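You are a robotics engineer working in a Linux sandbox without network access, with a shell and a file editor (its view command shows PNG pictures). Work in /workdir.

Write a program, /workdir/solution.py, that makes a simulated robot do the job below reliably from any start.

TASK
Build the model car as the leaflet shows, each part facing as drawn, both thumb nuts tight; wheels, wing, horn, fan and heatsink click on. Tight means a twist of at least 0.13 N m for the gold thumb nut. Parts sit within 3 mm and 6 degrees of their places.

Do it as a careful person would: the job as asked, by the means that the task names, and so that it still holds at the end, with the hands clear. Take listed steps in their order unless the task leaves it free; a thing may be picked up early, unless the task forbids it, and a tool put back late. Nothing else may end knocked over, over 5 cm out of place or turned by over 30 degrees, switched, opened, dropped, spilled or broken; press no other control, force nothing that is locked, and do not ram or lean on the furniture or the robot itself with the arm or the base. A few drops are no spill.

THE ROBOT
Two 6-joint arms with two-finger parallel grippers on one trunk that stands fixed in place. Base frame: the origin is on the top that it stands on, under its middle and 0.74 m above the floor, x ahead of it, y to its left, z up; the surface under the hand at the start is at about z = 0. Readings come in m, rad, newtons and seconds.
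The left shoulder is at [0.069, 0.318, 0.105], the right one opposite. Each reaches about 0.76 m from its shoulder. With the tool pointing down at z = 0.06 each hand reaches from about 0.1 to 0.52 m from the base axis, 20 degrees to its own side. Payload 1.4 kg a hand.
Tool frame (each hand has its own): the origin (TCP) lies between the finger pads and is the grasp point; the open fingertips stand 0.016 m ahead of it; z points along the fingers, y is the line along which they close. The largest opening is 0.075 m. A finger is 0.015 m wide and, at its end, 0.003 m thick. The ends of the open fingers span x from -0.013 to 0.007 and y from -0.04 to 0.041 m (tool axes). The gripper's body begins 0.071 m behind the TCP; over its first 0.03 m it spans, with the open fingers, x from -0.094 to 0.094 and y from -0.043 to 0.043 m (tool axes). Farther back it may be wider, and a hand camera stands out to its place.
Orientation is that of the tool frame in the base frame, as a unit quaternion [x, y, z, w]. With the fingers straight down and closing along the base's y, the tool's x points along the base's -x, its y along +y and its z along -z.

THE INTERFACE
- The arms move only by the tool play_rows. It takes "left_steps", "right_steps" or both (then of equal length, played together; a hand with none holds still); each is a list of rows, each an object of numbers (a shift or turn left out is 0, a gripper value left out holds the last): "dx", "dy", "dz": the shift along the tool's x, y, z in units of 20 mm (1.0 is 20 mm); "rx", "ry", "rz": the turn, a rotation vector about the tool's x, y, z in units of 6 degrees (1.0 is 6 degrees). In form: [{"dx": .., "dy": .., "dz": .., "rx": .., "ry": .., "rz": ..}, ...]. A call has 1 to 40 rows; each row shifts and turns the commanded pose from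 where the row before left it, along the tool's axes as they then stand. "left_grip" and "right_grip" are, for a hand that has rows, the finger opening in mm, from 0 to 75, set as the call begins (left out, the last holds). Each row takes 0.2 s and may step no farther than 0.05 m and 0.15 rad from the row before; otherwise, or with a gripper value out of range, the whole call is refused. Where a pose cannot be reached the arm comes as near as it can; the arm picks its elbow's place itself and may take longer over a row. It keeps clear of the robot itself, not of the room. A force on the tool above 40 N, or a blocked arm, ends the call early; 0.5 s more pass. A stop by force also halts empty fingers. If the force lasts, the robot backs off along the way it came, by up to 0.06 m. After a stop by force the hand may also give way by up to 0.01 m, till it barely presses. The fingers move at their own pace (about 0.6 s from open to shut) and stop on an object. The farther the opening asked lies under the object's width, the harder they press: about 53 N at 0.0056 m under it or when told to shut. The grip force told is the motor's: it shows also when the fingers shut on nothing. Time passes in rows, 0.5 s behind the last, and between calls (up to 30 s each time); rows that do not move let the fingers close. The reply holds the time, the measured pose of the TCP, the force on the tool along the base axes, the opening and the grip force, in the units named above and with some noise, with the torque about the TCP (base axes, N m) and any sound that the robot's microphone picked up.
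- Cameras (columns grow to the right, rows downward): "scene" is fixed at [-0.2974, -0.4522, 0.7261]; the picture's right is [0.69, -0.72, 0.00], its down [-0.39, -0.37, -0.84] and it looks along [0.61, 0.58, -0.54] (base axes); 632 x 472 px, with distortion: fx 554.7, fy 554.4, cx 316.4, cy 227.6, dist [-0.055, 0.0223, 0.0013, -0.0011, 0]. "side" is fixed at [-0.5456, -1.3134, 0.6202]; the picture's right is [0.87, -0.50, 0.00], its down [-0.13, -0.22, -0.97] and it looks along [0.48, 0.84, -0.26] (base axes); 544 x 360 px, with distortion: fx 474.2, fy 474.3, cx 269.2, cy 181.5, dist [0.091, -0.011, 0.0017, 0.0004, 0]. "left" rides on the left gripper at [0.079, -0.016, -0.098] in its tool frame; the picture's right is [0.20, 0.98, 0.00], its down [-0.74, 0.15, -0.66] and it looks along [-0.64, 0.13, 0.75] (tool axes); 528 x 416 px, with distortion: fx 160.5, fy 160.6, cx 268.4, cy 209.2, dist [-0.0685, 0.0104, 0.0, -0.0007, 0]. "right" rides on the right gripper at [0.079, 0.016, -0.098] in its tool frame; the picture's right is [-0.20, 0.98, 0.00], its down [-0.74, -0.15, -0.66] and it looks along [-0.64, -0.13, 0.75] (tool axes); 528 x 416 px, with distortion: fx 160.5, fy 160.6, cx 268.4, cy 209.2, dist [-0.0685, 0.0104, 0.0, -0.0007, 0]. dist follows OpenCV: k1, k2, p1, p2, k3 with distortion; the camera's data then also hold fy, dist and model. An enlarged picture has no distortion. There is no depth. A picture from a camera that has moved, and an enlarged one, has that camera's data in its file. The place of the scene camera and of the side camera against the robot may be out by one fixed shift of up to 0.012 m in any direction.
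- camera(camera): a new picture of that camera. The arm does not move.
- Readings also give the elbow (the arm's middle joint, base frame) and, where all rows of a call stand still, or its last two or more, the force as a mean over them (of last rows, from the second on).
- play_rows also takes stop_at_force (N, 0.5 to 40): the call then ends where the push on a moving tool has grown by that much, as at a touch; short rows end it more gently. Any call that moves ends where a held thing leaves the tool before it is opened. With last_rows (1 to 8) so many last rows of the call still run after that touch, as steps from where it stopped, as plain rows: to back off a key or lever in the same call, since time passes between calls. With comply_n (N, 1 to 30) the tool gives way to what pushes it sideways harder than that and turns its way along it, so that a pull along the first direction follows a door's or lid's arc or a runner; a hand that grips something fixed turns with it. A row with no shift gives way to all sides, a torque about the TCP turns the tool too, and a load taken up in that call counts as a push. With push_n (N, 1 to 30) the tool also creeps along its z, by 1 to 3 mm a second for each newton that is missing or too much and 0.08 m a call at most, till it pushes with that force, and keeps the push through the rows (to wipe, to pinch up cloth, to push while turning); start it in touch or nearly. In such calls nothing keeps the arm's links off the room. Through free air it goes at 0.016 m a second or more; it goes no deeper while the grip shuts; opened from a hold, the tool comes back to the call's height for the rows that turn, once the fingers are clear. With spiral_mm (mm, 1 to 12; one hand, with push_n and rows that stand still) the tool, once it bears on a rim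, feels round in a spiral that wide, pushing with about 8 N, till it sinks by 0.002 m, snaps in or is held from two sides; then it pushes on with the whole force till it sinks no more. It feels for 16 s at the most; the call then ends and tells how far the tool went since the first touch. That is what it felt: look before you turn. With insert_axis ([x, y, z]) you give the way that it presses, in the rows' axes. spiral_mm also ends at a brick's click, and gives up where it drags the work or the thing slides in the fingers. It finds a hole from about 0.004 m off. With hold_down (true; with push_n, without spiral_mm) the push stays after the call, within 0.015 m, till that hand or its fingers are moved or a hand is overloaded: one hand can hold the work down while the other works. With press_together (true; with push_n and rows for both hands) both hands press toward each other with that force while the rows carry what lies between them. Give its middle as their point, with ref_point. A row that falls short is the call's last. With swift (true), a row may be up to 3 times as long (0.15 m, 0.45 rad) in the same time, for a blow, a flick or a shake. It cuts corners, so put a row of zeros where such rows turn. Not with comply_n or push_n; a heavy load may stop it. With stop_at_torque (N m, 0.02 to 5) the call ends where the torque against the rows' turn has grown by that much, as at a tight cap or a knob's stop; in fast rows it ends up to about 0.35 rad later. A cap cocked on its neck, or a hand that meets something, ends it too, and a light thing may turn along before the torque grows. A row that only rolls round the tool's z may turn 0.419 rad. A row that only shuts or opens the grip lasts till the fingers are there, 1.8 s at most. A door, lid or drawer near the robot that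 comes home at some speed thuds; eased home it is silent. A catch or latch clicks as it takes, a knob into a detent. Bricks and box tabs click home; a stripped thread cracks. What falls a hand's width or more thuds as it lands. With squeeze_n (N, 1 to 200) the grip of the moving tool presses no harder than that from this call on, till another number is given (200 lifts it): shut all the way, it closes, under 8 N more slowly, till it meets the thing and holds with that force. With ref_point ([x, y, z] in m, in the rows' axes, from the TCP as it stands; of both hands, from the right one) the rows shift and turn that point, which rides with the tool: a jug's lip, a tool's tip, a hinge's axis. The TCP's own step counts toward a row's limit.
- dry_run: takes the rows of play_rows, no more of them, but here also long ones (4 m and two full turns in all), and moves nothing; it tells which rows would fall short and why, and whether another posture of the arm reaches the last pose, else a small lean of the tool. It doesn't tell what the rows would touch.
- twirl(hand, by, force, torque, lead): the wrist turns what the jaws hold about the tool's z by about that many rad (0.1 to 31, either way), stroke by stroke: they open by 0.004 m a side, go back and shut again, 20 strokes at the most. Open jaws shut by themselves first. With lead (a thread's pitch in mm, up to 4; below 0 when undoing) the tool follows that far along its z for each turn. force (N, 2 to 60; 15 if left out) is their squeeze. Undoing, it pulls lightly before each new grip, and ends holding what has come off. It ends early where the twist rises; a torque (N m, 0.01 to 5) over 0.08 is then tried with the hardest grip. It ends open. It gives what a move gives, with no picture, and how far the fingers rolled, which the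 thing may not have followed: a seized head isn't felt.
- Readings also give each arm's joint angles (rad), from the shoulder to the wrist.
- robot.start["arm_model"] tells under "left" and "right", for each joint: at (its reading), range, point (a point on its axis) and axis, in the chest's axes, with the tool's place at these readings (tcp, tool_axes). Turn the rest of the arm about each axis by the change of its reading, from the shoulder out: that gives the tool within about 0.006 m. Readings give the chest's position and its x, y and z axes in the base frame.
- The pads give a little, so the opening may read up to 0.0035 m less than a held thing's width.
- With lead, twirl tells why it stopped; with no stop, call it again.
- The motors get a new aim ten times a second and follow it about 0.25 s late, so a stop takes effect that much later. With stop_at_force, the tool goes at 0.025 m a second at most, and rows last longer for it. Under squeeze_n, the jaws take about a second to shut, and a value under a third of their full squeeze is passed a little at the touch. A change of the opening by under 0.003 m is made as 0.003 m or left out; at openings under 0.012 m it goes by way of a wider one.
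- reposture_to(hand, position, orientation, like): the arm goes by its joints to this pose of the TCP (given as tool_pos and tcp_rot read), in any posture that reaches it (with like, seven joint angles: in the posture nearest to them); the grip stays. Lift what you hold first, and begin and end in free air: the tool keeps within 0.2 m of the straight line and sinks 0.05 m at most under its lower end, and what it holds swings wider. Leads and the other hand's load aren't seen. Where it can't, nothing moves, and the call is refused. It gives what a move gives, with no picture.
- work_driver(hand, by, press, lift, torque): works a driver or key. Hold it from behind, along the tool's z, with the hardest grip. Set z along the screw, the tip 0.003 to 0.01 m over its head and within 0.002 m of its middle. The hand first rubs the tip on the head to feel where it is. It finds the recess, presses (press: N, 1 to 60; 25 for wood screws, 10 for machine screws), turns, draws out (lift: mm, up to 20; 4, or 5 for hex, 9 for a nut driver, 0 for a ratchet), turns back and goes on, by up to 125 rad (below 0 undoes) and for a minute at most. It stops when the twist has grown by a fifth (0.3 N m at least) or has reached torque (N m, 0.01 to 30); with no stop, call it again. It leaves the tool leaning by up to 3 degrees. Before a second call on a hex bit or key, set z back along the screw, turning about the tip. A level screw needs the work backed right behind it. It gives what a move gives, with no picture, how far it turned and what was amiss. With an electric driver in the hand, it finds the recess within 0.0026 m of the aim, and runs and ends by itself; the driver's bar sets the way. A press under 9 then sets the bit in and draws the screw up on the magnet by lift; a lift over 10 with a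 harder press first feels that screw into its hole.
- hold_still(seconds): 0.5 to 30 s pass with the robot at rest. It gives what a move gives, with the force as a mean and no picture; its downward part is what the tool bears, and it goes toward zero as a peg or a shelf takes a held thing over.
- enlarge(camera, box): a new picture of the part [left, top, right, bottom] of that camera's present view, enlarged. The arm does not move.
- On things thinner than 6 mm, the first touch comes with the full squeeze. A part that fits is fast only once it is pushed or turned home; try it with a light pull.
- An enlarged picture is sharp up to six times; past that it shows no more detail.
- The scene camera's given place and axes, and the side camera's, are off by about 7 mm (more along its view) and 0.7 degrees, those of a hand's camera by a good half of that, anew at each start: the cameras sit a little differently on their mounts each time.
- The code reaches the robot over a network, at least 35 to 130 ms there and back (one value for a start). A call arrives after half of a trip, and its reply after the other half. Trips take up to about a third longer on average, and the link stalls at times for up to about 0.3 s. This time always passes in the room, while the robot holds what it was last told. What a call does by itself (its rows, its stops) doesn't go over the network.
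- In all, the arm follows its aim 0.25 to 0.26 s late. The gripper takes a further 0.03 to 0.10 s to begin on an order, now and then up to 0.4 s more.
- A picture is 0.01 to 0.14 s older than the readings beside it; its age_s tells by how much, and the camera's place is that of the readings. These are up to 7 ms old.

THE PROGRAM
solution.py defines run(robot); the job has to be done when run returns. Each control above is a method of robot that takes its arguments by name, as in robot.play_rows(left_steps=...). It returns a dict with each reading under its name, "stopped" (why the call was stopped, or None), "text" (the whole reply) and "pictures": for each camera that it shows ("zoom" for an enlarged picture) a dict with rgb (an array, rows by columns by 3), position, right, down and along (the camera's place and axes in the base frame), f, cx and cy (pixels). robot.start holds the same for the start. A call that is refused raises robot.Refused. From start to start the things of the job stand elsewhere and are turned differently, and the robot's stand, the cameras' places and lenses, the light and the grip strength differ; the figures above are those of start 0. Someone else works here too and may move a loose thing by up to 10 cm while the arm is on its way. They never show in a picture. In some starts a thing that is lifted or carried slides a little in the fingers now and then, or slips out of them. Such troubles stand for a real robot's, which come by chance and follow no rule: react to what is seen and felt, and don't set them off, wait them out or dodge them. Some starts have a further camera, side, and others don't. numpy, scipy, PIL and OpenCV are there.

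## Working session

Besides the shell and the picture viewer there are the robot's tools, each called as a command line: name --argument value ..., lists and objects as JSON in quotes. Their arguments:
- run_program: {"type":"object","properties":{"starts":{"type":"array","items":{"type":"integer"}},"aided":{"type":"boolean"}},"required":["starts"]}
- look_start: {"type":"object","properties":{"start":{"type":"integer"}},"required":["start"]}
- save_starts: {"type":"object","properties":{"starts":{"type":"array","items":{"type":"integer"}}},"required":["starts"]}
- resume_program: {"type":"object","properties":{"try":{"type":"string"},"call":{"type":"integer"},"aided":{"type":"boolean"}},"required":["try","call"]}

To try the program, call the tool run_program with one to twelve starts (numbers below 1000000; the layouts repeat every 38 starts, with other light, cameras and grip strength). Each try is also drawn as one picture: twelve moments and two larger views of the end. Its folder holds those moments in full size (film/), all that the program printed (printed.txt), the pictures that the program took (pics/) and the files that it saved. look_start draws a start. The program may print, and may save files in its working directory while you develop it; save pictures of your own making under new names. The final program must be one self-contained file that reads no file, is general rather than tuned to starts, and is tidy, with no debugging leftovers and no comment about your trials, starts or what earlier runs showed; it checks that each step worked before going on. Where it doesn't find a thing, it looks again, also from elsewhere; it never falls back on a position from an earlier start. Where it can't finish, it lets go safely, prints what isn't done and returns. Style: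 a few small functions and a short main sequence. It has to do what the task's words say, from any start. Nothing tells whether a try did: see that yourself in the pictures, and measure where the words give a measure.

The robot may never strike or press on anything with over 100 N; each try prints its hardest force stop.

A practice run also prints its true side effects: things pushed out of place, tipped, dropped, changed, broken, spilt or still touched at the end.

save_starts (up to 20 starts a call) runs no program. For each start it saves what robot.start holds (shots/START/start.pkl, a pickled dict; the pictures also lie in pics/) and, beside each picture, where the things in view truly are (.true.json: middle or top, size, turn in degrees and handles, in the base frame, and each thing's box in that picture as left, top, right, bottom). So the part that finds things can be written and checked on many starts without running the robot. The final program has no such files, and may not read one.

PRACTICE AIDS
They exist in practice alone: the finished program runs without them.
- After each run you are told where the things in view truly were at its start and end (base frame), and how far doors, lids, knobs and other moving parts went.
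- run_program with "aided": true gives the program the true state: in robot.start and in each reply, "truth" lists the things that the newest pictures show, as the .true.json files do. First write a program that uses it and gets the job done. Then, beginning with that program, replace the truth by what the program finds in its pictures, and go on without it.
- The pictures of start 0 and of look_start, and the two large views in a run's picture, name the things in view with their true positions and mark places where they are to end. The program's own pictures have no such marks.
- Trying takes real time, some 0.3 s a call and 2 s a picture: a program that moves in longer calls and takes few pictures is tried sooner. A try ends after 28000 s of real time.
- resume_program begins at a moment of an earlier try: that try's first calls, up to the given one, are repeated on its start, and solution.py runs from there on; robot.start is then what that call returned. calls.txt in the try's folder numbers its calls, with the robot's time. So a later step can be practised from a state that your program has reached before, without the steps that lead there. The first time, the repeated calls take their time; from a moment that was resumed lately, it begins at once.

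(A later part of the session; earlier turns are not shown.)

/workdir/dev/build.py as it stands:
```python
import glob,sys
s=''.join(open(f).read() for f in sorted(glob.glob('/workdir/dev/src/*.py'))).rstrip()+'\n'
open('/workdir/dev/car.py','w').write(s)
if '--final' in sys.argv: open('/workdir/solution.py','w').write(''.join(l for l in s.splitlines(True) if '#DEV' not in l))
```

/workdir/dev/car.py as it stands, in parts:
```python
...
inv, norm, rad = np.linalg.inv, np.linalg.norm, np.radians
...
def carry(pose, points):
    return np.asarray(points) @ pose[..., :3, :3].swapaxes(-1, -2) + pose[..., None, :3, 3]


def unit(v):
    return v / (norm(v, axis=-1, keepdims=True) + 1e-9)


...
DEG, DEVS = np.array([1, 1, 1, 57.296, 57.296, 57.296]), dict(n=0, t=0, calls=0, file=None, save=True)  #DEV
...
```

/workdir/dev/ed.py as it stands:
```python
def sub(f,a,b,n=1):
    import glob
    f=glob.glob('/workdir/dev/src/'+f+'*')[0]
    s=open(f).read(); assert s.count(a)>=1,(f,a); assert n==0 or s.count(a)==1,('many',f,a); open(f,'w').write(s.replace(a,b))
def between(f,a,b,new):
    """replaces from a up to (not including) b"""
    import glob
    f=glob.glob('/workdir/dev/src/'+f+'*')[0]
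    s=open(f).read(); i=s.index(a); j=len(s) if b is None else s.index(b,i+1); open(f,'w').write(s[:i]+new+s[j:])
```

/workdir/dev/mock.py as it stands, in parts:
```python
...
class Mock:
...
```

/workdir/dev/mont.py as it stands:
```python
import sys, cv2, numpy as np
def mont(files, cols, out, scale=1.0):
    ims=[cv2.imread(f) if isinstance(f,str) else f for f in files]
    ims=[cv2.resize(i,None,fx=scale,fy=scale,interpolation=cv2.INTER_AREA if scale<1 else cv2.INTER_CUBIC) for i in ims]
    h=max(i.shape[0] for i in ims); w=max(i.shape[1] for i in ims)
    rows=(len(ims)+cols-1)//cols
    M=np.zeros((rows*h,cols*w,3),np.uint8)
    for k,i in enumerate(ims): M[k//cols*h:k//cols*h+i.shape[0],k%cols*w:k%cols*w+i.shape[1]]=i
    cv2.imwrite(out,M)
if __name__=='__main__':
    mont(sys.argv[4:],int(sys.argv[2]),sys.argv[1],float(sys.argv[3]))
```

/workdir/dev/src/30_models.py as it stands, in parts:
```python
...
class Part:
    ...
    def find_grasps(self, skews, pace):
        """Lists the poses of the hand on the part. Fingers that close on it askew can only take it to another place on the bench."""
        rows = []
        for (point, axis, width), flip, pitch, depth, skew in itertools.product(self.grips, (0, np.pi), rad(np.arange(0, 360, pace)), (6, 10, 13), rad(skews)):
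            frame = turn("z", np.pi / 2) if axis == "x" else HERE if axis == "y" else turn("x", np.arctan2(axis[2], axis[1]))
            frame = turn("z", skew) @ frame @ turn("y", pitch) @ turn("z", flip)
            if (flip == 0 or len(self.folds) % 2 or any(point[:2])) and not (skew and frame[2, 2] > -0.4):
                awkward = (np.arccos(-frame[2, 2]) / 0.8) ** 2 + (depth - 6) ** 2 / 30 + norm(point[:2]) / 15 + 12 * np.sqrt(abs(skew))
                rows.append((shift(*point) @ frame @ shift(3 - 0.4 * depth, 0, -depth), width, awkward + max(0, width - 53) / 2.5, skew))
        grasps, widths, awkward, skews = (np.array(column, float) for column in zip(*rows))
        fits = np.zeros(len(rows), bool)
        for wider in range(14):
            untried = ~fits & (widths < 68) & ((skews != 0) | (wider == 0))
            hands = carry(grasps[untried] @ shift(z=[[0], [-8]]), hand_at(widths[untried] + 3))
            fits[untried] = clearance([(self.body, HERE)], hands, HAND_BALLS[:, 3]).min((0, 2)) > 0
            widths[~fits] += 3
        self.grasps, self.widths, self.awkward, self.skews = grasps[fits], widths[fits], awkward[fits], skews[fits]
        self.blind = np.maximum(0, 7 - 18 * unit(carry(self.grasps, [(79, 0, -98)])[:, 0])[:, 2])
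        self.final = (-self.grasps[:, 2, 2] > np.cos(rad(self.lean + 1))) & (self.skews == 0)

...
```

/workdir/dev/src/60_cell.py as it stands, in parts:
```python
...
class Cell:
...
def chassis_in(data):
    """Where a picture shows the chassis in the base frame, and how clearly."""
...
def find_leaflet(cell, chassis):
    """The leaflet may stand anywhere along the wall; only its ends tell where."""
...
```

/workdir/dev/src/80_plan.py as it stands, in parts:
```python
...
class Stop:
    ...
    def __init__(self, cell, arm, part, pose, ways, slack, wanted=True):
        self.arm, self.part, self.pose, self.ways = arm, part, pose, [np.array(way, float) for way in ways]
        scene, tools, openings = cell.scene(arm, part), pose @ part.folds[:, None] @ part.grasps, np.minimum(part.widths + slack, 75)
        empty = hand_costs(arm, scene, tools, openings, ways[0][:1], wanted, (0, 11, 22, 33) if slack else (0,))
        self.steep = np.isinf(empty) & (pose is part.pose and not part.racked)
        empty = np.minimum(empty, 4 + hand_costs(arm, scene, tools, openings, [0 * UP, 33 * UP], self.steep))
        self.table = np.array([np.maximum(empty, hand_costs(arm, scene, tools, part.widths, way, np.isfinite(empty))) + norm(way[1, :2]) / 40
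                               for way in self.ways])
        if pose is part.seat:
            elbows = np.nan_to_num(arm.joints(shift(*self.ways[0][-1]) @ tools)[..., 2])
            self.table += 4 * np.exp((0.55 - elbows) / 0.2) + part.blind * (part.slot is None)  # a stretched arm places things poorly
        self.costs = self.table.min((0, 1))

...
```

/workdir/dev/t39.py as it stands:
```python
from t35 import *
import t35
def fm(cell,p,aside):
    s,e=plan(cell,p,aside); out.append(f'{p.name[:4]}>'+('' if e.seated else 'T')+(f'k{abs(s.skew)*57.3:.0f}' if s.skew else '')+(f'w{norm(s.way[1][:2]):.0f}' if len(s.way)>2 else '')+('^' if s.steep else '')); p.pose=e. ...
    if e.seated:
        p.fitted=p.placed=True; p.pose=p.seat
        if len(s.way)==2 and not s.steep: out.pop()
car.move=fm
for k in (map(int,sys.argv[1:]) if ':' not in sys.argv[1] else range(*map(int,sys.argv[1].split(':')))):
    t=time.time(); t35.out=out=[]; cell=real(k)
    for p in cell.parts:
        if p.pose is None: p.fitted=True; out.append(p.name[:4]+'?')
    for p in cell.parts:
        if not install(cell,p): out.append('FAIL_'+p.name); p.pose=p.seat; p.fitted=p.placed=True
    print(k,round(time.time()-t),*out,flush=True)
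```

```bash
cd /workdir/dev; export OMP_NUM_THREADS=1; python3 - <<'E'
from ed import *
sub('80','+ part.blind * (part.slot is None)  #','+ part.blind  #')
sub('30','''        self.blind = np.maximum(0, 7 - 18 * unit(carry(self.grasps, [(79, 0, -98)])[:, 0])[:, 2])''',
'''        steepness = unit(carry(self.grasps, [(79, 0, -98)])[:, 0])[:, 2]  # of the camera's view; a level one tells no depth
        self.blind = np.maximum(0, 7 - 18 * steepness) * (3 if self.fastening == "click" else self.slot is None)''')
E
python3 build.py; python3 lint.py | grep -v "^unused "; cat > t58.py <<'E'
from mock import *
import time
DEVS['save']=False
for k in 17,12:
    m=Mock(k); cell=Cell(m); s,pose=chassis_in(m.start['pictures']['scene']); cell.mounts=inv(pose)
    for a in cell.arms: a.base=cell.mounts@a.foot
    t=time.time(); find_leaflet(cell,pose); print(cell.leaflet[1,3],time.time()-t)
E
python3 t58.py; (timeout 300 python3 t39.py 25 26 28 > /tmp/o1 2>&1 & timeout 300 python3 t39.py 29 33 34 35 > /tmp/o2 2>&1; wait); cat /tmp/o1 /tmp/o2 | cut -c1-300
```

```text
[0 t0 c5] leaflet scene [  0.85 127.43] 0.25
127.42757798424353 1.0576298236846924
[0 t0 c9] leaflet scene [ 0.7  16.48] 0.4
16.47821906981191 1.1777091026306152
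25 29 fan>Tk30 bump:drag[-58. 151.][ 36. 135.] bump>T thum>T
26 66 spee>Tk15 wing>T horn:rake[  24. -131.][60.  0.]ax0.0,0.4 horn>Tk30 bump>w20
28 25 horn:rake[-18. 137.][116.  31.]ax0.0,0.4 serv>T horn>T bump>T thum>Tw20 wing>T
29 35 spee:rake[  8. 169.][77. 21.]ax0.0,0.0 bump:drag[126. 457.][-135.  -36.] bump>Tk15 serv>T batt>w50 thum>T
33 46 rece>Tk30 heat:rake[ -23. -137.][-97.  26.]ax0.0,0.0 horn>T thum:rake[-27. 134.][-120.    0.]ax0.0,0.0
34 68 fan>T horn:rake[-11. 128.][-116.   31.]ax0.0,0.4 serv>T wing>T heat:rake[  30. -122.][ 52. -30.]ax0.0,0.0 heat>Tk15w30 horn>T bump>T
35 44 serv>T horn:rake[ 19. 122.][69. 40.]ax0.0,0.0 thum>T thum:rake[-37. 116.][-69.  40.]ax0.0,0.4 bump>T
```

```bash
cd /workdir; dev/full; cp -r dev/src dev/src_054; df -h /workdir | tail -1
```

```text
/dev/vda        252G   24G   58G  29% /
```

run_program --starts '[252,253,254,255,256,257,258,259,260,261,262,263]'

```text
start 252: the program ran to its end; ended at 2132 s after 1687 calls; force stops 0; side effects: none; picture: runs/054_start252/film.png
truly, at the start (base frame, m): car motor middle [0.215, -0.412, 0.022], turned -151.0 degrees; steering servo middle [0.157, 0.13, 0.017], turned -176.0 degrees; yellow receiver middle [0.249, 0.393, 0.009], turned -179.0 degrees; green speed controller middle [0.563, 0.32, 0.012], turned -160.0 degrees; hardcase battery middle [0.12, -0.022, 0.012], turned -58.0 degrees; battery strap middle [0.242, 0.029, 0.012], turned -92.0 degrees; front bumper middle [0.326, 0.281, 0.008], turned -57.0 degrees; body post middle [0.475, 0.39, 0.04], turned -90.0 degrees; body post middle [0.475, 0.34, 0.04], turned -90.0 degrees; aerial tube middle [0.474, 0.287, 0.061], turned -90.0 degrees; motor heatsink middle [0.598, -0.215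, 0.009], turned 74.0 degrees; steering horn middle [0.462, 0.134, 0.006], turned -148.0 degrees; cooling fan middle [0.324, 0.416, 0.006], turned 118.0 degrees; gold thumb nut middle [0.248, 0.468, 0.007], turned -24.0 degrees; gold thumb nut middle [0.165, 0.272, 0.007], turned -104.0 degrees; rear wing middle [0.309, -0.246, 0.011], turned -77.0 degrees
truly, at the end (base frame, m): car motor middle [0.385, -0.095, 0.055], turned -90.0 degrees; steering servo middle [0.42, 0.098, 0.05], turned -89.0 degrees; yellow receiver middle [0.421, 0.045, 0.042], turned 90.0 degrees; green speed controller middle [0.421, -0.011, 0.045], turned -90.0 degrees; hardcase battery middle [0.362, 0.023, 0.045], turned -89.0 degrees; battery strap middle [0.361, 0.024, 0.059], turned -90.0 degrees; front bumper middle [0.388, 0.195, 0.041], turned -90.0 degrees; body post middle [0.359, 0.19, 0.068], turned -118.0 degrees; body post middle [0.419, 0.19, 0.068], turned -105.0 degrees; aerial tube middle [0.439, -0.05, 0.089], turned -138.0 degrees; motor heatsink middle [0.393, -0.095, 0.08], turned 90.0 degrees; steering horn middle [0.412, 0.108, 0.067], turned -89.0 degrees; cooling fan middle [0.421, -0.011, 0.059], turned 90.0 degrees; gold thumb nut middle [0.362, 0.082, 0.068], turned 44.0 degrees; gold thumb nut middle [0.362, -0.036, 0.068], turned -117.0 degrees; rear wing middle [0.391, -0.162, 0.107], turned -89.0 degrees

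start 253: the program ran to its end; ended at 1871 s after 1444 calls; force stops 0; side effects: none; picture: runs/054_start253/film.png
truly, at the start (base frame, m): car motor middle [0.103, 0.002, 0.022], turned -119.0 degrees; steering servo middle [0.492, 0.252, 0.017], turned -49.0 degrees; yellow receiver middle [0.254, 0.459, 0.009], turned -118.0 degrees; green speed controller middle [0.13, 0.66, 0.012], turned -46.0 degrees; hardcase battery middle [0.171, 0.127, 0.012], turned 20.0 degrees; battery strap middle [0.245, 0.23, 0.012], turned -90.0 degrees; front bumper middle [0.332, 0.381, 0.008], turned 163.0 degrees; body post middle [0.475, 0.59, 0.04], turned -90.0 degrees; body post middle [0.475, 0.54, 0.04], turned -90.0 degrees; aerial tube middle [0.474, 0.487, 0.061], turned -90.0 degrees; motor heatsink middle [0.27, 0.096, 0.009], turned 72.0 degrees; steering horn middle [0.159, 0.46, 0.006], turned -152.0 degrees; cooling fan middle [0.555, 0.695, 0.006], turned 98.0 degrees; gold thumb nut middle [0.253, 0.556, 0.007], turned 3.0 degrees; gold thumb nut middle [0.579, 0.481, 0.007], turned 38.0 degrees; rear wing middle [0.125, -0.119, 0.011], turned -102.0 degrees
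truly, at the end (base frame, m): car motor middle [0.385, 0.104, 0.055], turned -90.0 degrees; steering servo middle [0.421, 0.298, 0.05], turned -90.0 degrees; yellow receiver middle [0.421, 0.244, 0.042], turned -90.0 degrees; green speed controller middle [0.421, 0.188, 0.045], turned -90.0 degrees; hardcase battery middle [0.362, 0.223, 0.045], turned -90.0 degrees; battery strap middle [0.362, 0.224, 0.059], turned 90.0 degrees; front bumper middle [0.391, 0.394, 0.041], turned -90.0 degrees; body post middle [0.361, 0.39, 0.068], turned -105.0 degrees; body post middle [0.421, 0.39, 0.068], turned -105.0 degrees; aerial tube middle [0.439, 0.148, 0.089], turned -132.0 degrees; motor heatsink middle [0.393, 0.104, 0.08], turned 89.0 degrees; steering horn middle [0.413, 0.308, 0.067], turned -89.0 degrees; cooling fan middle [0.421, 0.188, 0.059], turned 89.0 degrees; gold thumb nut middle [0.363, 0.282, 0.068], turned -77.0 degrees; gold thumb nut middle [0.362, 0.164, 0.068], turned -25.0 degrees; rear wing middle [0.39, 0.038, 0.107], turned -91.0 degrees

start 254: the program ran to its end; ended at 2338 s after 1690 calls; force stops 0; side effects: none; picture: runs/054_start254/film.png
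truly, at the start (base frame, m): car motor middle [0.156, -0.056, 0.022], turned -163.0 degrees; steering servo middle [0.037, 0.586, 0.017], turned -77.0 degrees; green speed controller middle [0.384, 0.771, 0.012], turned -94.0 degrees; hardcase battery middle [0.169, 0.159, 0.012], turned -89.0 degrees; battery strap middle [0.145, 0.33, 0.012], turned -90.0 degrees; front bumper middle [0.205, 0.529, 0.008], turned -132.0 degrees; body post middle [0.375, 0.69, 0.04], turned -90.0 degrees; body post middle [0.375, 0.64, 0.04], turned -90.0 degrees; aerial tube middle [0.374, 0.587, 0.061], turned -90.0 degrees; motor heatsink middle [0.238, -0.115, 0.009], turned -71.0 degrees; cooling fan middle [0.304, 0.565, 0.006], turned -142.0 degrees; gold thumb nut middle [-0.011, 0.455, 0.007], turned 24.0 degrees; gold thumb nut middle [0.383, 0.406, 0.007], turned -110.0 degrees; rear wing middle [0.256, 0.047, 0.011], turned -17.0 degrees; car wheel middle [0.34, 0.039, 0.034], turned -90.0 degrees; car wheel middle [0.42, 0.039, 0.034], turned -90.0 degrees
truly, at the end (base frame, m): car motor middle [0.284, 0.205, 0.055], turned -90.0 degrees; steering servo middle [0.321, 0.399, 0.05], turned -90.0 degrees; green speed controller middle [0.321, 0.289, 0.045], turned 90.0 degrees; hardcase battery middle [0.262, 0.324, 0.045], turned 90.0 degrees; front bumper middle [0.29, 0.495, 0.041], turned -90.0 degrees; body post middle [0.26, 0.491, 0.068], turned -90.0 degrees; body post middle [0.321, 0.491, 0.068], turned -104.0 degrees; aerial tube middle [0.339, 0.247, 0.089], turned -150.0 degrees; motor heatsink middle [0.292, 0.204, 0.08], turned 89.0 degrees; steering horn middle [0.313, 0.409, 0.067], turned -89.0 degrees; gold thumb nut middle [0.262, 0.265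, 0.068], turned -112.0 degrees; rear wing middle [0.29, 0.138, 0.107], turned -90.0 degrees; car wheel middle [0.213, 0.443, 0.054], turned -90.0 degrees; car wheel middle [0.368, 0.443, 0.054], turned -90.0 degrees; car wheel middle [0.212, 0.176, 0.054], turned -90.0 degrees; car wheel middle [0.367, 0.176, 0.054], turned -90.0 degrees

start 255: the program ran to its end; ended at 2658 s after 1864 calls; force stops 0; side effects: none; picture: runs/054_start255/film.png
truly, at the start (base frame, m): car motor middle [0.504, -0.127, 0.022], turned 100.0 degrees; steering servo middle [0.195, 0.539, 0.017], turned -110.0 degrees; yellow receiver middle [0.137, 0.541, 0.009], turned 59.0 degrees; green speed controller middle [0.258, 0.622, 0.012], turned 90.0 degrees; hardcase battery middle [0.127, 0.154, 0.012], turned -19.0 degrees; battery strap middle [0.195, 0.329, 0.012], turned -87.0 degrees; front bumper middle [0.306, 0.755, 0.008], turned -116.0 degrees; body post middle [0.425, 0.69, 0.04], turned -90.0 degrees; body post middle [0.425, 0.64, 0.04], turned -90.0 degrees; aerial tube middle [0.424, 0.587, 0.061], turned -90.0 degrees; motor heatsink middle [0.222, 0.215, 0.009], turned -36.0 degrees; steering horn middle [0.165, 0.676, 0.006], turned -124.0 degrees; cooling fan middle [0.553, 0.606, 0.006], turned 137.0 degrees; gold thumb nut middle [0.099, 0.479, 0.007], turned -32.0 degrees; gold thumb nut middle [0.308, 0.594, 0.007], turned -1.0 degrees; rear wing middle [0.177, -0.021, 0.011], turned -53.0 degrees
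truly, at the end (base frame, m): car motor middle [0.333, 0.204, 0.055], turned -91.0 degrees; steering servo middle [0.371, 0.398, 0.05], turned -90.0 degrees; yellow receiver middle [0.371, 0.344, 0.042], turned 90.0 degrees; green speed controller middle [0.37, 0.288, 0.045], turned 90.0 degrees; hardcase battery middle [0.312, 0.323, 0.045], turned 90.0 degrees; battery strap middle [0.311, 0.322, 0.059], turned 90.0 degrees; front bumper middle [0.341, 0.494, 0.041], turned -90.0 degrees; body post middle [0.311, 0.49, 0.068], turned -89.0 degrees; body post middle [0.371, 0.49, 0.068], turned -105.0 degrees; aerial tube middle [0.385, 0.248, 0.089], turned 177.0 degrees; motor heatsink middle [0.341, 0.204, 0.08], turned -91.0 degrees; steering horn middle [0.363, 0.407, 0.067], turned -90.0 degrees; cooling fan middle [0.37, 0.288, 0.059], turned 0.0 degrees; gold thumb nut middle [0.312, 0.382, 0.068], turned -2.0 degrees; gold thumb nut middle [0.312, 0.264, 0.068], turned 101.0 degrees; rear wing middle [0.339, 0.137, 0.107], turned -91.0 degrees

start 256: the program ran to its end; ended at 2438 s after 2020 calls; force stops 0; side effects: none; picture: runs/054_start256/film.png
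truly, at the start (base frame, m): car motor middle [0.126, -0.068, 0.022], turned 172.0 degrees; steering servo middle [0.178, 0.308, 0.017], turned 3.0 degrees; yellow receiver middle [0.278, 0.601, 0.009], turned 139.0 degrees; green speed controller middle [0.273, 0.391, 0.012], turned 136.0 degrees; hardcase battery middle [0.192, 0.14, 0.012], turned -83.0 degrees; battery strap middle [0.245, 0.23, 0.012], turned -90.0 degrees; front bumper middle [0.379, 0.645, 0.008], turned 133.0 degrees; body post middle [0.475, 0.59, 0.04], turned -90.0 degrees; body post middle [0.475, 0.54, 0.04], turned -90.0 degrees; aerial tube middle [0.474, 0.487, 0.061], turned -90.0 degrees; motor heatsink middle [0.29, 0.135, 0.009], turned -157.0 degrees; steering horn middle [0.366, 0.364, 0.006], turned 18.0 degrees; cooling fan middle [0.242, 0.682, 0.006], turned -24.0 degrees; gold thumb nut middle [0.313, 0.509, 0.007], turned 99.0 degrees; gold thumb nut middle [0.31, 0.327, 0.007], turned -32.0 degrees; rear wing middle [0.288, -0.15, 0.011], turned 77.0 degrees
truly, at the end (base frame, m): car motor middle [0.383, 0.104, 0.055], turned -90.0 degrees; steering servo middle [0.421, 0.299, 0.05], turned -90.0 degrees; yellow receiver middle [0.421, 0.245, 0.042], turned 90.0 degrees; green speed controller middle [0.421, 0.189, 0.045], turned 90.0 degrees; hardcase battery middle [0.362, 0.224, 0.045], turned -90.0 degrees; battery strap middle [0.361, 0.223, 0.059], turned -90.0 degrees; front bumper middle [0.39, 0.395, 0.041], turned -90.0 degrees; body post middle [0.36, 0.391, 0.068], turned -105.0 degrees; body post middle [0.42, 0.391, 0.068], turned -102.0 degrees; aerial tube middle [0.436, 0.149, 0.089], turned -129.0 degrees; motor heatsink middle [0.391, 0.104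, 0.08], turned -91.0 degrees; steering horn middle [0.413, 0.309, 0.067], turned -90.0 degrees; cooling fan middle [0.421, 0.189, 0.059], turned 90.0 degrees; gold thumb nut middle [0.362, 0.165, 0.068], turned -117.0 degrees; gold thumb nut middle [0.362, 0.283, 0.068], turned -23.0 degrees; rear wing middle [0.39, 0.038, 0.107], turned -90.0 degrees

start 257: the program ran to its end; ended at 3340 s after 2365 calls; force stops 2, the hardest at 40 N; side effects: none; picture: runs/054_start257/film.png
truly, at the start (base frame, m): car motor middle [0.256, 0.073, 0.022], turned 89.0 degrees; steering servo middle [0.589, 0.524, 0.017], turned 123.0 degrees; yellow receiver middle [0.272, 0.338, 0.009], turned -143.0 degrees; green speed controller middle [0.398, 0.399, 0.012], turned 154.0 degrees; hardcase battery middle [0.367, 0.034, 0.012], turned 11.0 degrees; battery strap middle [0.245, 0.23, 0.012], turned -90.0 degrees; front bumper middle [0.516, 0.687, 0.008], turned 83.0 degrees; body post middle [0.475, 0.59, 0.04], turned -90.0 degrees; body post middle [0.475, 0.54, 0.04], turned -90.0 degrees; aerial tube middle [0.474, 0.487, 0.061], turned -90.0 degrees; motor heatsink middle [0.115, -0.07, 0.009], turned -48.0 degrees; steering horn middle [0.259, 0.43, 0.006], turned -89.0 degrees; cooling fan middle [0.139, 0.575, 0.006], turned 43.0 degrees; gold thumb nut middle [0.533, 0.59, 0.007], turned 133.0 degrees; gold thumb nut middle [0.286, 0.508, 0.007], turned 32.0 degrees; rear wing middle [0.434, -0.245, 0.011], turned 87.0 degrees
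truly, at the end (base frame, m): car motor middle [0.384, 0.104, 0.055], turned -90.0 degrees; steering servo middle [0.593, 0.566, 0.017], turned 165.0 degrees; yellow receiver middle [0.421, 0.244, 0.042], turned 90.0 degrees; green speed controller middle [0.421, 0.188, 0.045], turned 90.0 degrees; hardcase battery middle [0.362, 0.223, 0.045], turned -90.0 degrees; battery strap middle [0.362, 0.222, 0.059], turned -90.0 degrees; front bumper middle [0.391, 0.394, 0.041], turned -90.0 degrees; body post middle [0.361, 0.39, 0.068], turned -105.0 degrees; body post middle [0.421, 0.39, 0.068], turned -105.0 degrees; aerial tube middle [0.436, 0.148, 0.089], turned -136.0 degrees; motor heatsink middle [0.392, 0.104, 0.08], turned 89.0 degrees; steering horn middle [0.259, 0.43, 0.006], turned -89.0 degrees; cooling fan middle [0.421, 0.188, 0.059], turned 89.0 degrees; gold thumb nut middle [0.362, 0.282, 0.068], turned 151.0 degrees; gold thumb nut middle [0.362, 0.164, 0.068], turned 161.0 degrees; rear wing middle [0.389, 0.037, 0.107], turned -90.0 degrees

start 258: the program ran to its end; ended at 2528 s after 2017 calls; force stops 0; side effects: none; picture: runs/054_start258/film.png
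truly, at the start (base frame, m): car motor middle [0.235, -0.205, 0.022], turned 104.0 degrees; yellow receiver middle [0.35, 0.178, 0.009], turned 70.0 degrees; green speed controller middle [0.27, 0.105, 0.012], turned -82.0 degrees; hardcase battery middle [0.099, -0.104, 0.012], turned 137.0 degrees; battery strap middle [0.245, -0.07, 0.012], turned -90.0 degrees; front bumper middle [0.45, 0.358, 0.008], turned 92.0 degrees; body post middle [0.475, 0.29, 0.04], turned -90.0 degrees; body post middle [0.475, 0.24, 0.04], turned -90.0 degrees; aerial tube middle [0.474, 0.187, 0.061], turned -90.0 degrees; motor heatsink middle [0.452, -0.223, 0.009], turned 158.0 degrees; steering horn middle [0.191, -0.12, 0.006], turned 163.0 degrees; cooling fan middle [0.144, -0.023, 0.006], turned 85.0 degrees; gold thumb nut middle [0.269, 0.328, 0.007], turned -21.0 degrees; gold thumb nut middle [0.338, -0.195, 0.007], turned -26.0 degrees; rear wing middle [0.287, -0.373, 0.011], turned 62.0 degrees; car wheel middle [0.44, -0.361, 0.034], turned -90.0 degrees
truly, at the end (base frame, m): car motor middle [0.384, -0.194, 0.055], turned -90.0 degrees; yellow receiver middle [0.421, -0.055, 0.042], turned 90.0 degrees; green speed controller middle [0.421, -0.111, 0.045], turned -90.0 degrees; hardcase battery middle [0.362, -0.076, 0.045], turned 90.0 degrees; battery strap middle [0.361, -0.076, 0.059], turned -90.0 degrees; front bumper middle [0.389, 0.096, 0.041], turned -90.0 degrees; aerial tube middle [0.435, -0.151, 0.089], turned -136.0 degrees; motor heatsink middle [0.392, -0.194, 0.08], turned -90.0 degrees; steering horn middle [0.413, 0.009, 0.067], turned -90.0 degrees; cooling fan middle [0.421, -0.111, 0.059], turned 0.0 degrees; gold thumb nut middle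 [0.362, -0.135, 0.068], turned -134.0 degrees; rear wing middle [0.389, -0.261, 0.107], turned -90.0 degrees; car wheel middle [0.312, 0.043, 0.054], turned -90.0 degrees; car wheel middle [0.467, 0.043, 0.054], turned -90.0 degrees; car wheel middle [0.312, -0.224, 0.054], turned -90.0 degrees; car wheel middle [0.467, -0.224, 0.054], turned 90.0 degrees

start 259: the program ran to its end; ended at 3289 s after 2356 calls; force stops 0; side effects: none; picture: runs/054_start259/film.png
truly, at the start (base frame, m): car motor middle [0.214, -0.386, 0.022], turned -2.0 degrees; steering servo middle [0.174, -0.039, 0.017], turned -149.0 degrees; yellow receiver middle [0.586, 0.312, 0.009], turned 113.0 degrees; green speed controller middle [0.182, 0.227, 0.012], turned 163.0 degrees; hardcase battery middle [0.168, -0.184, 0.012], turned 3.0 degrees; battery strap middle [0.245, -0.07, 0.012], turned -90.0 degrees; front bumper middle [0.322, 0.115, 0.008], turned 177.0 degrees; body post middle [0.475, 0.29, 0.04], turned -90.0 degrees; body post middle [0.475, 0.24, 0.04], turned -90.0 degrees; aerial tube middle [0.474, 0.187, 0.061], turned -90.0 degrees; motor heatsink middle [0.176, -0.309, 0.009], turned -66.0 degrees; steering horn middle [0.304, -0.202, 0.006], turned -118.0 degrees; cooling fan middle [0.179, 0.078, 0.006], turned -42.0 degrees; gold thumb nut middle [0.229, 0.358, 0.007], turned -25.0 degrees; rear wing middle [0.321, -0.372, 0.011], turned 143.0 degrees; car wheel middle [0.44, -0.361, 0.034], turned -90.0 degrees
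truly, at the end (base frame, m): car motor middle [0.385, -0.194, 0.055], turned -90.0 degrees; steering servo middle [0.421, 0.0, 0.05], turned -90.0 degrees; yellow receiver middle [0.421, -0.055, 0.042], turned -90.0 degrees; green speed controller middle [0.421, -0.111, 0.045], turned 90.0 degrees; hardcase battery middle [0.363, -0.075, 0.045], turned 90.0 degrees; battery strap middle [0.362, -0.075, 0.059], turned -90.0 degrees; front bumper middle [0.39, 0.096, 0.041], turned -90.0 degrees; body post middle [0.36, 0.091, 0.068], turned -120.0 degrees; body post middle [0.42, 0.091, 0.068], turned -120.0 degrees; aerial tube middle [0.488, -0.209, 0.003], turned 36.0 degrees; motor heatsink middle [0.393, -0.194, 0.08], turned -89.0 degrees; steering horn middle [0.413, 0.01, 0.067], turned -90.0 degrees; cooling fan middle [0.421, -0.111, 0.059], turned -89.0 degrees; gold thumb nut middle [0.363, -0.017, 0.068], turned -161.0 degrees; gold thumb nut middle [0.363, -0.135, 0.068], turned -5.0 degrees; rear wing middle [0.391, -0.261, 0.107], turned -90.0 degrees

start 260: the program ran to its end; ended at 2432 s after 1738 calls; force stops 0; side effects: none; picture: runs/054_start260/film.png
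truly, at the start (base frame, m): car motor middle [0.467, -0.067, 0.022], turned 97.0 degrees; steering servo middle [0.286, 0.694, 0.017], turned 172.0 degrees; yellow receiver middle [0.283, 0.506, 0.009], turned 146.0 degrees; green speed controller middle [0.011, 0.621, 0.012], turned -77.0 degrees; hardcase battery middle [0.166, 0.228, 0.012], turned -32.0 degrees; battery strap middle [0.195, 0.38, 0.012], turned -90.0 degrees; front bumper middle [0.13, 0.681, 0.008], turned 100.0 degrees; body post middle [0.425, 0.74, 0.04], turned -90.0 degrees; body post middle [0.425, 0.69, 0.04], turned -90.0 degrees; aerial tube middle [0.424, 0.637, 0.061], turned -90.0 degrees; motor heatsink middle [0.136, 0.395, 0.009], turned -88.0 degrees; steering horn middle [0.444, 0.444, 0.006], turned 63.0 degrees; cooling fan middle [0.382, 0.582, 0.006], turned -162.0 degrees; gold thumb nut middle [0.134, 0.516, 0.007], turned -52.0 degrees; gold thumb nut middle [0.301, 0.82, 0.007], turned -98.0 degrees; rear wing middle [0.142, 0.097, 0.011], turned 41.0 degrees
truly, at the end (base frame, m): car motor middle [0.334, 0.254, 0.055], turned -90.0 degrees; steering servo middle [0.371, 0.448, 0.05], turned -89.0 degrees; yellow receiver middle [0.371, 0.394, 0.042], turned -90.0 degrees; green speed controller middle [0.371, 0.337, 0.045], turned -90.0 degrees; hardcase battery middle [0.312, 0.373, 0.045], turned 90.0 degrees; battery strap middle [0.311, 0.373, 0.059], turned -90.0 degrees; front bumper middle [0.34, 0.544, 0.041], turned -90.0 degrees; body post middle [0.31, 0.54, 0.068], turned -90.0 degrees; body post middle [0.37, 0.54, 0.068], turned -91.0 degrees; aerial tube middle [0.384, 0.296, 0.089], turned -137.0 degrees; motor heatsink middle [0.342, 0.254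, 0.08], turned 90.0 degrees; steering horn middle [0.363, 0.458, 0.067], turned -89.0 degrees; cooling fan middle [0.371, 0.337, 0.059], turned 180.0 degrees; gold thumb nut middle [0.312, 0.314, 0.068], turned -71.0 degrees; gold thumb nut middle [0.312, 0.432, 0.068], turned -78.0 degrees; rear wing middle [0.34, 0.187, 0.107], turned -90.0 degrees

start 261: the program ran to its end; ended at 2753 s after 2147 calls; force stops 0; side effects: none; picture: runs/054_start261/film.png
truly, at the start (base frame, m): car motor middle [0.076, -0.127, 0.022], turned 34.0 degrees; steering servo middle [0.173, 0.188, 0.017], turned 48.0 degrees; yellow receiver middle [-0.01, 0.126, 0.009], turned 134.0 degrees; green speed controller middle [0.215, 0.397, 0.012], turned 33.0 degrees; hardcase battery middle [0.106, -0.015, 0.012], turned 61.0 degrees; battery strap middle [0.195, -0.02, 0.012], turned -90.0 degrees; front bumper middle [0.514, 0.304, 0.008], turned 160.0 degrees; body post middle [0.425, 0.34, 0.04], turned -90.0 degrees; body post middle [0.425, 0.29, 0.04], turned -90.0 degrees; aerial tube middle [0.424, 0.237, 0.061], turned -90.0 degrees; motor heatsink middle [0.317, -0.157, 0.009], turned -89.0 degrees; steering horn middle [0.309, 0.211, 0.006], turned -106.0 degrees; cooling fan middle [0.054, 0.15, 0.006], turned -99.0 degrees; gold thumb nut middle [0.195, 0.327, 0.007], turned 90.0 degrees; rear wing middle [0.241, -0.444, 0.011], turned -132.0 degrees; car wheel middle [0.39, -0.311, 0.034], turned -90.0 degrees
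truly, at the end (base frame, m): car motor middle [0.334, -0.146, 0.055], turned -90.0 degrees; steering servo middle [0.37, 0.047, 0.05], turned -90.0 degrees; yellow receiver middle [0.37, -0.006, 0.042], turned -90.0 degrees; green speed controller middle [0.371, -0.062, 0.045], turned -90.0 degrees; hardcase battery middle [0.312, -0.028, 0.045], turned 90.0 degrees; battery strap middle [0.313, -0.028, 0.059], turned -90.0 degrees; front bumper middle [0.339, 0.144, 0.041], turned -90.0 degrees; body post middle [0.309, 0.139, 0.068], turned -117.0 degrees; body post middle [0.369, 0.139, 0.068], turned -119.0 degrees; aerial tube middle [0.387, -0.106, 0.089], turned -121.0 degrees; motor heatsink middle [0.342, -0.146, 0.08], turned -90.0 degrees; steering horn middle [0.362, 0.058, 0.067], turned -91.0 degrees; cooling fan middle [0.371, -0.062, 0.059], turned 0.0 degrees; gold thumb nut middle [0.312, 0.031, 0.068], turned 76.0 degrees; gold thumb nut middle [0.312, -0.087, 0.068], turned -46.0 degrees; rear wing middle [0.34, -0.213, 0.107], turned -90.0 degrees

start 262: the program ran to its end; ended at 2486 s after 1941 calls; force stops 0; side effects: none; picture: runs/054_start262/film.png
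truly, at the start (base frame, m): car motor middle [0.149, 0.181, 0.022], turned 146.0 degrees; steering servo middle [0.275, 0.117, 0.017], turned 47.0 degrees; yellow receiver middle [0.354, 0.602, 0.009], turned -91.0 degrees; green speed controller middle [0.49, 0.392, 0.012], turned -54.0 degrees; hardcase battery middle [0.081, -0.111, 0.012], turned -2.0 degrees; battery strap middle [0.245, 0.23, 0.012], turned -90.0 degrees; front bumper middle [0.087, 0.574, 0.008], turned -153.0 degrees; body post middle [0.475, 0.59, 0.04], turned -90.0 degrees; body post middle [0.475, 0.54, 0.04], turned -90.0 degrees; aerial tube middle [0.474, 0.487, 0.061], turned -90.0 degrees; steering horn middle [0.379, 0.358, 0.006], turned 164.0 degrees; cooling fan middle [0.286, 0.406, 0.006], turned 147.0 degrees; gold thumb nut middle [0.153, 0.354, 0.007], turned -22.0 degrees; gold thumb nut middle [0.131, 0.457, 0.007], turned 78.0 degrees; rear wing middle [0.257, -0.047, 0.011], turned 158.0 degrees; car wheel middle [0.44, -0.061, 0.034], turned -90.0 degrees
truly, at the end (base frame, m): car motor middle [0.384, 0.105, 0.055], turned -90.0 degrees; steering servo middle [0.421, 0.298, 0.05], turned -90.0 degrees; yellow receiver middle [0.421, 0.244, 0.042], turned -90.0 degrees; green speed controller middle [0.421, 0.188, 0.045], turned -90.0 degrees; hardcase battery middle [0.363, 0.224, 0.045], turned 90.0 degrees; battery strap middle [0.362, 0.222, 0.059], turned -90.0 degrees; front bumper middle [0.391, 0.394, 0.041], turned -90.0 degrees; body post middle [0.361, 0.39, 0.068], turned -105.0 degrees; body post middle [0.421, 0.39, 0.068], turned -105.0 degrees; aerial tube middle [0.438, 0.151, 0.089], turned -135.0 degrees; motor heatsink middle [0.392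, 0.105, 0.08], turned 89.0 degrees; steering horn middle [0.413, 0.308, 0.067], turned -89.0 degrees; cooling fan middle [0.421, 0.188, 0.059], turned 179.0 degrees; gold thumb nut middle [0.362, 0.164, 0.068], turned 138.0 degrees; gold thumb nut middle [0.363, 0.282, 0.068], turned 40.0 degrees; rear wing middle [0.39, 0.038, 0.107], turned -90.0 degrees

start 263: the program ran to its end; ended at 2798 s after 2231 calls; force stops 0; side effects: none; picture: runs/054_start263/film.png
truly, at the start (base frame, m): car motor middle [0.302, -0.286, 0.022], turned -119.0 degrees; steering servo middle [0.33, 0.38, 0.017], turned 117.0 degrees; yellow receiver middle [0.321, 0.554, 0.009], turned -55.0 degrees; green speed controller middle [0.492, 0.583, 0.012], turned 61.0 degrees; hardcase battery middle [0.192, 0.237, 0.012], turned -180.0 degrees; battery strap middle [0.245, 0.13, 0.012], turned -90.0 degrees; front bumper middle [0.11, 0.492, 0.008], turned -177.0 degrees; body post middle [0.475, 0.49, 0.04], turned -90.0 degrees; body post middle [0.475, 0.44, 0.04], turned -90.0 degrees; aerial tube middle [0.474, 0.387, 0.061], turned -90.0 degrees; motor heatsink middle [0.288, -0.133, 0.009], turned 95.0 degrees; cooling fan middle [0.543, 0.428, 0.006], turned 50.0 degrees; gold thumb nut middle [0.301, 0.278, 0.007], turned -154.0 degrees; gold thumb nut middle [0.353, 0.246, 0.007], turned 142.0 degrees; rear wing middle [0.175, 0.098, 0.011], turned -8.0 degrees; car wheel middle [0.44, -0.161, 0.034], turned -90.0 degrees
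truly, at the end (base frame, m): car motor middle [0.383, 0.006, 0.055], turned -90.0 degrees; steering servo middle [0.421, 0.2, 0.05], turned -90.0 degrees; yellow receiver middle [0.421, 0.145, 0.042], turned -90.0 degrees; green speed controller middle [0.42, 0.09, 0.045], turned -90.0 degrees; hardcase battery middle [0.362, 0.125, 0.045], turned 90.0 degrees; battery strap middle [0.361, 0.124, 0.059], turned -90.0 degrees; front bumper middle [0.39, 0.296, 0.041], turned -90.0 degrees; body post middle [0.36, 0.292, 0.068], turned -120.0 degrees; body post middle [0.42, 0.291, 0.068], turned -105.0 degrees; aerial tube middle [0.436, 0.052, 0.089], turned -138.0 degrees; cooling fan middle [0.42, 0.09, 0.059], turned -1.0 degrees; gold thumb nut middle [0.362, 0.184, 0.068], turned -119.0 degrees; rear wing middle [0.389, -0.061, 0.107], turned -90.0 degrees; car wheel middle [0.313, 0.244, 0.054], turned -90.0 degrees; car wheel middle [0.468, 0.243, 0.054], turned -90.0 degrees; car wheel middle [0.312, -0.023, 0.054], turned -90.0 degrees
```

```bash
cd /workdir; for d in runs/054_*; do echo "== $d $(grep leaflet $d/log.txt | cut -d']' -f2- | tr '\n' ' ') $(tail -1 $d/log.txt | cut -c1-100)"; grep "TROUBLE\|GIVEUP\|CRASH\|TIMEOUT" $d/log.txt | sed 's/ t[0-9]* c[0-9]*\]/]/; s/TROUBLE //' | cut -c1-70 | head -14 | tr '\n' ';'; echo; done
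```

```text
== runs/054_start252  leaflet scene [ 0.85 30.11] 0.14  [1687 t2131 c323] END 20 bad 0 []

== runs/054_start253  leaflet scene [0.86 6.25] 0.43  [1444 t1870 c228] END 20 bad 0 []
[428] the fan is not where it was ;
== runs/054_start254  leaflet scene [  0.1  140.65] 0.0  leaflet side [  0.94 -29.03] 0.35  [1690 t2337 c405] END 20 bad 0 []

== runs/054_start255  leaflet scene [ 0.9  16.21] 0.43  [1864 t2657 c399] END 20 bad 0 []
[687] the fan doesn't enter its seat;[779] the fan doesn't enter its seat;[1409] the right arm can't reach that far ;
== runs/054_start256  leaflet scene [ 0.83 -5.77] 0.41  [2020 t2438 c350] END 20 bad 0 []
[205] the servo doesn't lie as it seemed to ;[498] the fan hasn't gone home ;[667] the bumper is not where it was ;[1672] the wheel doesn't enter its seat;[1795] the wheel doesn't enter its seat;
== runs/054_start257  leaflet scene [ 0.81 -4.82] 0.31  [2365 t3339 c677] END 20 bad 1 []
[323] the left arm was stopped on its way ;[329] the servo is not where it was ;[493] the servo is not where it was ;[672] the servo is not where it was ;[681] the servo is not where it was ;[810] something is in the way of the left hand ;[819] something is in the way of the left hand ;[828] something is in the way of the left hand ;[837] something is in the way of the left hand ;[846] something is in the way of the left hand ;[856] something is in the way of the left hand ;[865] something is in the way of the left hand ;[874] something is in the way of the left hand ;[883] something is in the way of the left hand ;
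== runs/054_start258  leaflet scene [  0.92 -34.19] 0.3  [2017 t2527 c303] END 20 bad 0 []
[181] the right arm has no room for that stroke ;
== runs/054_start259  leaflet scene [ 0.91 87.49] 0.42  [2356 t3288 c438] END 20 bad 1 []
[1526] the aerial is not on its seat ;[1748] the aerial is nowhere to be seen ;[1970] the aerial is nowhere to be seen ;[1970] GIVEUP aerial;
== runs/054_start260  leaflet scene [   0.54 -118.49] 0.53  leaflet side [ 0.79 27.78] 0.5  [1738 t2432 c345] END 20 bad 0 []
[405] the motor hasn't gone home ;
== runs/054_start261  leaflet scene [  0.97 -13.83] 0.35  [2147 t2752 c601] END 20 bad 0 []
[371] the left arm was stopped on its way ;[375] the left arm was stopped on its way ;[595] the hands can't get at the fan ;[602] something is in the way of the left hand ;[609] the left arm was stopped on its way ;[612] the left arm was stopped on its way ;[615] the left arm was stopped on its way ;[618] the left arm was stopped on its way ;[621] the left arm was stopped on its way ;[624] the left arm was stopped on its way ;[627] the left arm was stopped on its way ;[630] the left arm was stopped on its way ;[1264] the wing is not where it was ;[1670] something is in the way of the right hand ;
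== runs/054_start262  leaflet scene [ 0.81 13.35] 0.39  [1941 t2485 c351] END 20 bad 0 []
[486] the motor is not where it was ;[1757] the wheel doesn't enter its seat;
== runs/054_start263  leaflet scene [  0.21 -90.13] 0.06  leaflet side [ 0.74 -0.59] 0.31  [2231 t2798 c403] END 20 bad 1 []
[627] the horn doesn't lie as it seemed to ;[635] the horn doesn't lie as it seemed to ;[747] the heatsink hasn't gone home ;[799] the heatsink hasn't gone home ;[881] the heatsink hasn't gone home ;[931] the heatsink hasn't gone home ;[980] the heatsink hasn't gone home ;[1034] the heatsink hasn't gone home ;[1085] the heatsink hasn't gone home ;[1172] the heatsink hasn't gone home ;[1214] the heatsink hasn't gone home ;[1214] GIVEUP heatsink;[2202] the left arm can't reach that far ;
```

```bash
cd /workdir; X="suspect\|\] view \|sight \|direct \|CMP\|in hand\|slid\|look \|head pan" N=60 dev/at 054_start263 700 940 | cut -c1-110; python3 dev/mont.py /tmp/a.png 3 0.7 $(ls runs/054_start254/v*leaflet.jpg | head -1) $(ls runs/054_start260/v*leaflet.jpg | head -1) $(ls runs/054_start263/v*leaflet.jpg | head -1) $(ls runs/054_start263/v*seated_heat*.jpg | head -3)
```

```text
[709] gripped 28.3 of 29.2 opening 53.2 [-0.46 -0.45 -0.44]
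[726] aligned [-0.13 0.84 8.85 0. 0.06 0.02]
[730] entering [0.2 0.57 5.35 -0.04 0.03 -0.01]
[732] bore 5 moved [-0.48 0.02 -0.68] 0.17 F [0.4, -0.6, 4.4]
[734] pushed [2.52 -2.78 4.2 -0.71 -0.48 -0.23]
[735] bore 7 moved [-0.57 0.71 -1.54] 0.27 F [4.5, -4.4, 7.1]
[736] bore 13 moved [-1.97 2.22 -3.39] 0.9 F [0.8, -3.3, 11.8]
[737] bore 17 moved [-1.97 2.68 -4.47] 0.97 F [-0.8, -1.4, 13.6]
[738] bore 21 moved [-2.92 3.54 -7.92] 1.79 F [-1.2, -5.0, 19.8]
[744] INSPECT heatsink [0.61 0.63 0.63 0.64] 0.76 [2.55 -0.55 3.23 -1.89 0.37 -0.04]
[747] INSPECT heatsink [1.18 1.19 1.18 1.2 ] 0.79 [2.83 -0.86 3.38 -3.27 0.77 -0.68]
[747] TROUBLE the heatsink hasn't gone home 
[747] plan heatsink left total 3.98 seat way [0. 0. 38.] width 29.2 tilt 24.0 skew 0.0 cost 3.98
[768] gripped 28.3 of 29.2 opening 53.2 [-0.2 -0.16 -2.05]
[784] aligned [-0.11 0.29 9.85 0.07 0.09 0.03]
[785] entering [-0.08 0.34 6.72 -0.01 -0.02 -0.19]
[787] bore 5 moved [-0.36 0.07 -1.26] 0.15 F [2.6, -2.7, 5.2]
[789] pushed [2.22 -2.27 4.11 -0.5 -0.16 0.02]
[790] bore 7 moved [-0.21 0.45 -1.45] 0.25 F [-0.1, -1.4, 6.9]
[791] bore 13 moved [-1.69 1.48 -3.45] 0.72 F [1.3, -4.9, 13.2]
[792] bore 17 moved [-1.74 2.03 -5.24] 1.15 F [-2.0, -1.7, 14.7]
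[793] bore 21 moved [-0.96 2.2 -6.84] 1.24 F [-4.1, -1.6, 16.4]
[799] INSPECT heatsink [0.61 0.63 0.62 0.65] 0.76 [2.36 -0.59 3.31 -1.27 0.43 0.3 ]
[799] TROUBLE the heatsink hasn't gone home 
[799] plan heatsink left total 3.94 seat way [0. 0. 38.] width 29.2 tilt 24.0 skew 0.0 cost 3.94
[818] gripped 28.3 of 29.2 opening 53.2 [-0.52 -0.46 -1.81]
[829] aligned [-0.2 0.49 9.03 0.07 0.12 0.01]
[830] entering [0.55 -0.11 5.77 -0.13 -0.11 -0.1 ]
[832] bore 5 moved [-0.77 -0.18 -0.86] 0.22 F [-3.6, 3.3, 2.5]
[834] pushed [1.74 -2.33 3.98 -0.67 -0.29 0.15]
[835] bore 7 moved [-0.16 0.72 -1.63] 0.32 F [0.8, -1.4, 6.8]
[836] bore 13 moved [-1.68 1.88 -3.01] 0.83 F [-0.4, -2.9, 11.3]
[837] bore 17 moved [-1.93 2.25 -4.05] 1.16 F [-0.5, -2.4, 14.4]
[838] bore 21 moved [-1.32 2.9 -5.46] 1.63 F [-2.8, -1.5, 16.8]
[844] INSPECT heatsink [0.6 0.62 0.61 0.62] 0.75 [2.15 -0.24 3.2 -2.29 0.25 0.03]
[844] touch left [-25. 80. 33.] 15.0 8.08
[852] touch right [2. -126. 87.3] 15.0 4.08
[860] bore 7 moved [-0.14 -0.17 -1.81] 0.23 F [-0.1, 0.3, 4.6]
[861] bore 13 moved [0.13 -0.33 -2.58] 0.16 F [3.2, 2.6, 16.4]
[862] bore 17 moved [0.13 -0.33 -3.49] 0.42 F [0.5, -0.9, 17.8]
[863] bore 21 moved [0.18 -0.29 -4.34] 0.42 F [-0.8, -0.6, 20.5]
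[864] bore 25 moved [-1.22 -1.32 -6.64] 1.0 F [-0.3, -1.6, 23.3]
[865] bore 29 moved [-1.48 -1.28 -11.41] 1.72 F [-0.2, 0.5, 26.4]
[866] bore 33 moved [-1.35 -1.17 -12.81] 1.83 F [-1.0, -0.3, 31.4]
[867] NOTE right stopped in row 2 (right hand): the arm was blocked (hand on something outside) F [0.5, 0.5, 1
[867] bore 36 moved [2.61 1.98 0.85] 1.4 F [0.5, 0.5, 1.3]
[878] INSPECT heatsink [0. 0. 0. 0.] 0.0 [2.15 -0.24 3.2 -2.29 0.25 0.03]
[881] INSPECT heatsink [0.64 0.65 0.64 0.53] 0.78 [1.33 -0.99 4.11 -6.62 0.27 0.7 ]
[881] TROUBLE the heatsink hasn't gone home 
[881] plan heatsink left total 3.99 seat way [0. 0. 38.] width 29.2 tilt 24.0 skew 0.0 cost 3.99
[903] gripped 28.3 of 29.2 opening 53.2 [-0.2 -0.44 0.71]
[916] aligned [0.01 -0.33 9.61 -0.16 -0.09 0.08]
[917] entering [-0.18 -0.16 6.1 -0.17 -0.08 -0.06]
[919] bore 5 moved [-0.46 0.03 -0.86] 0.25 F [-0.5, -0.5, 4.1]
[921] pushed [2.57 -2.67 3.97 -0.75 -0.76 -0.03]
[922] bore 7 moved [-0.96 1.12 -1.89] 0.49 F [-1.5, -0.2, 5.0]
[923] bore 13 moved [-2.18 2.63 -3.2 ] 0.89 F [2.6, -5.4, 13.5]
[924] bore 17 moved [-2.37 2.86 -4.74] 1.17 F [0.8, -5.2, 16.5]
[925] bore 21 moved [-3.03 3.47 -9.5 ] 1.38 F [0.6, -5.5, 17.7]
[931] INSPECT heatsink [0.63 0.64 0.63 0.35] 0.8 [1.16 -0.62 3.83 -7.16 0.76 0.05]
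```

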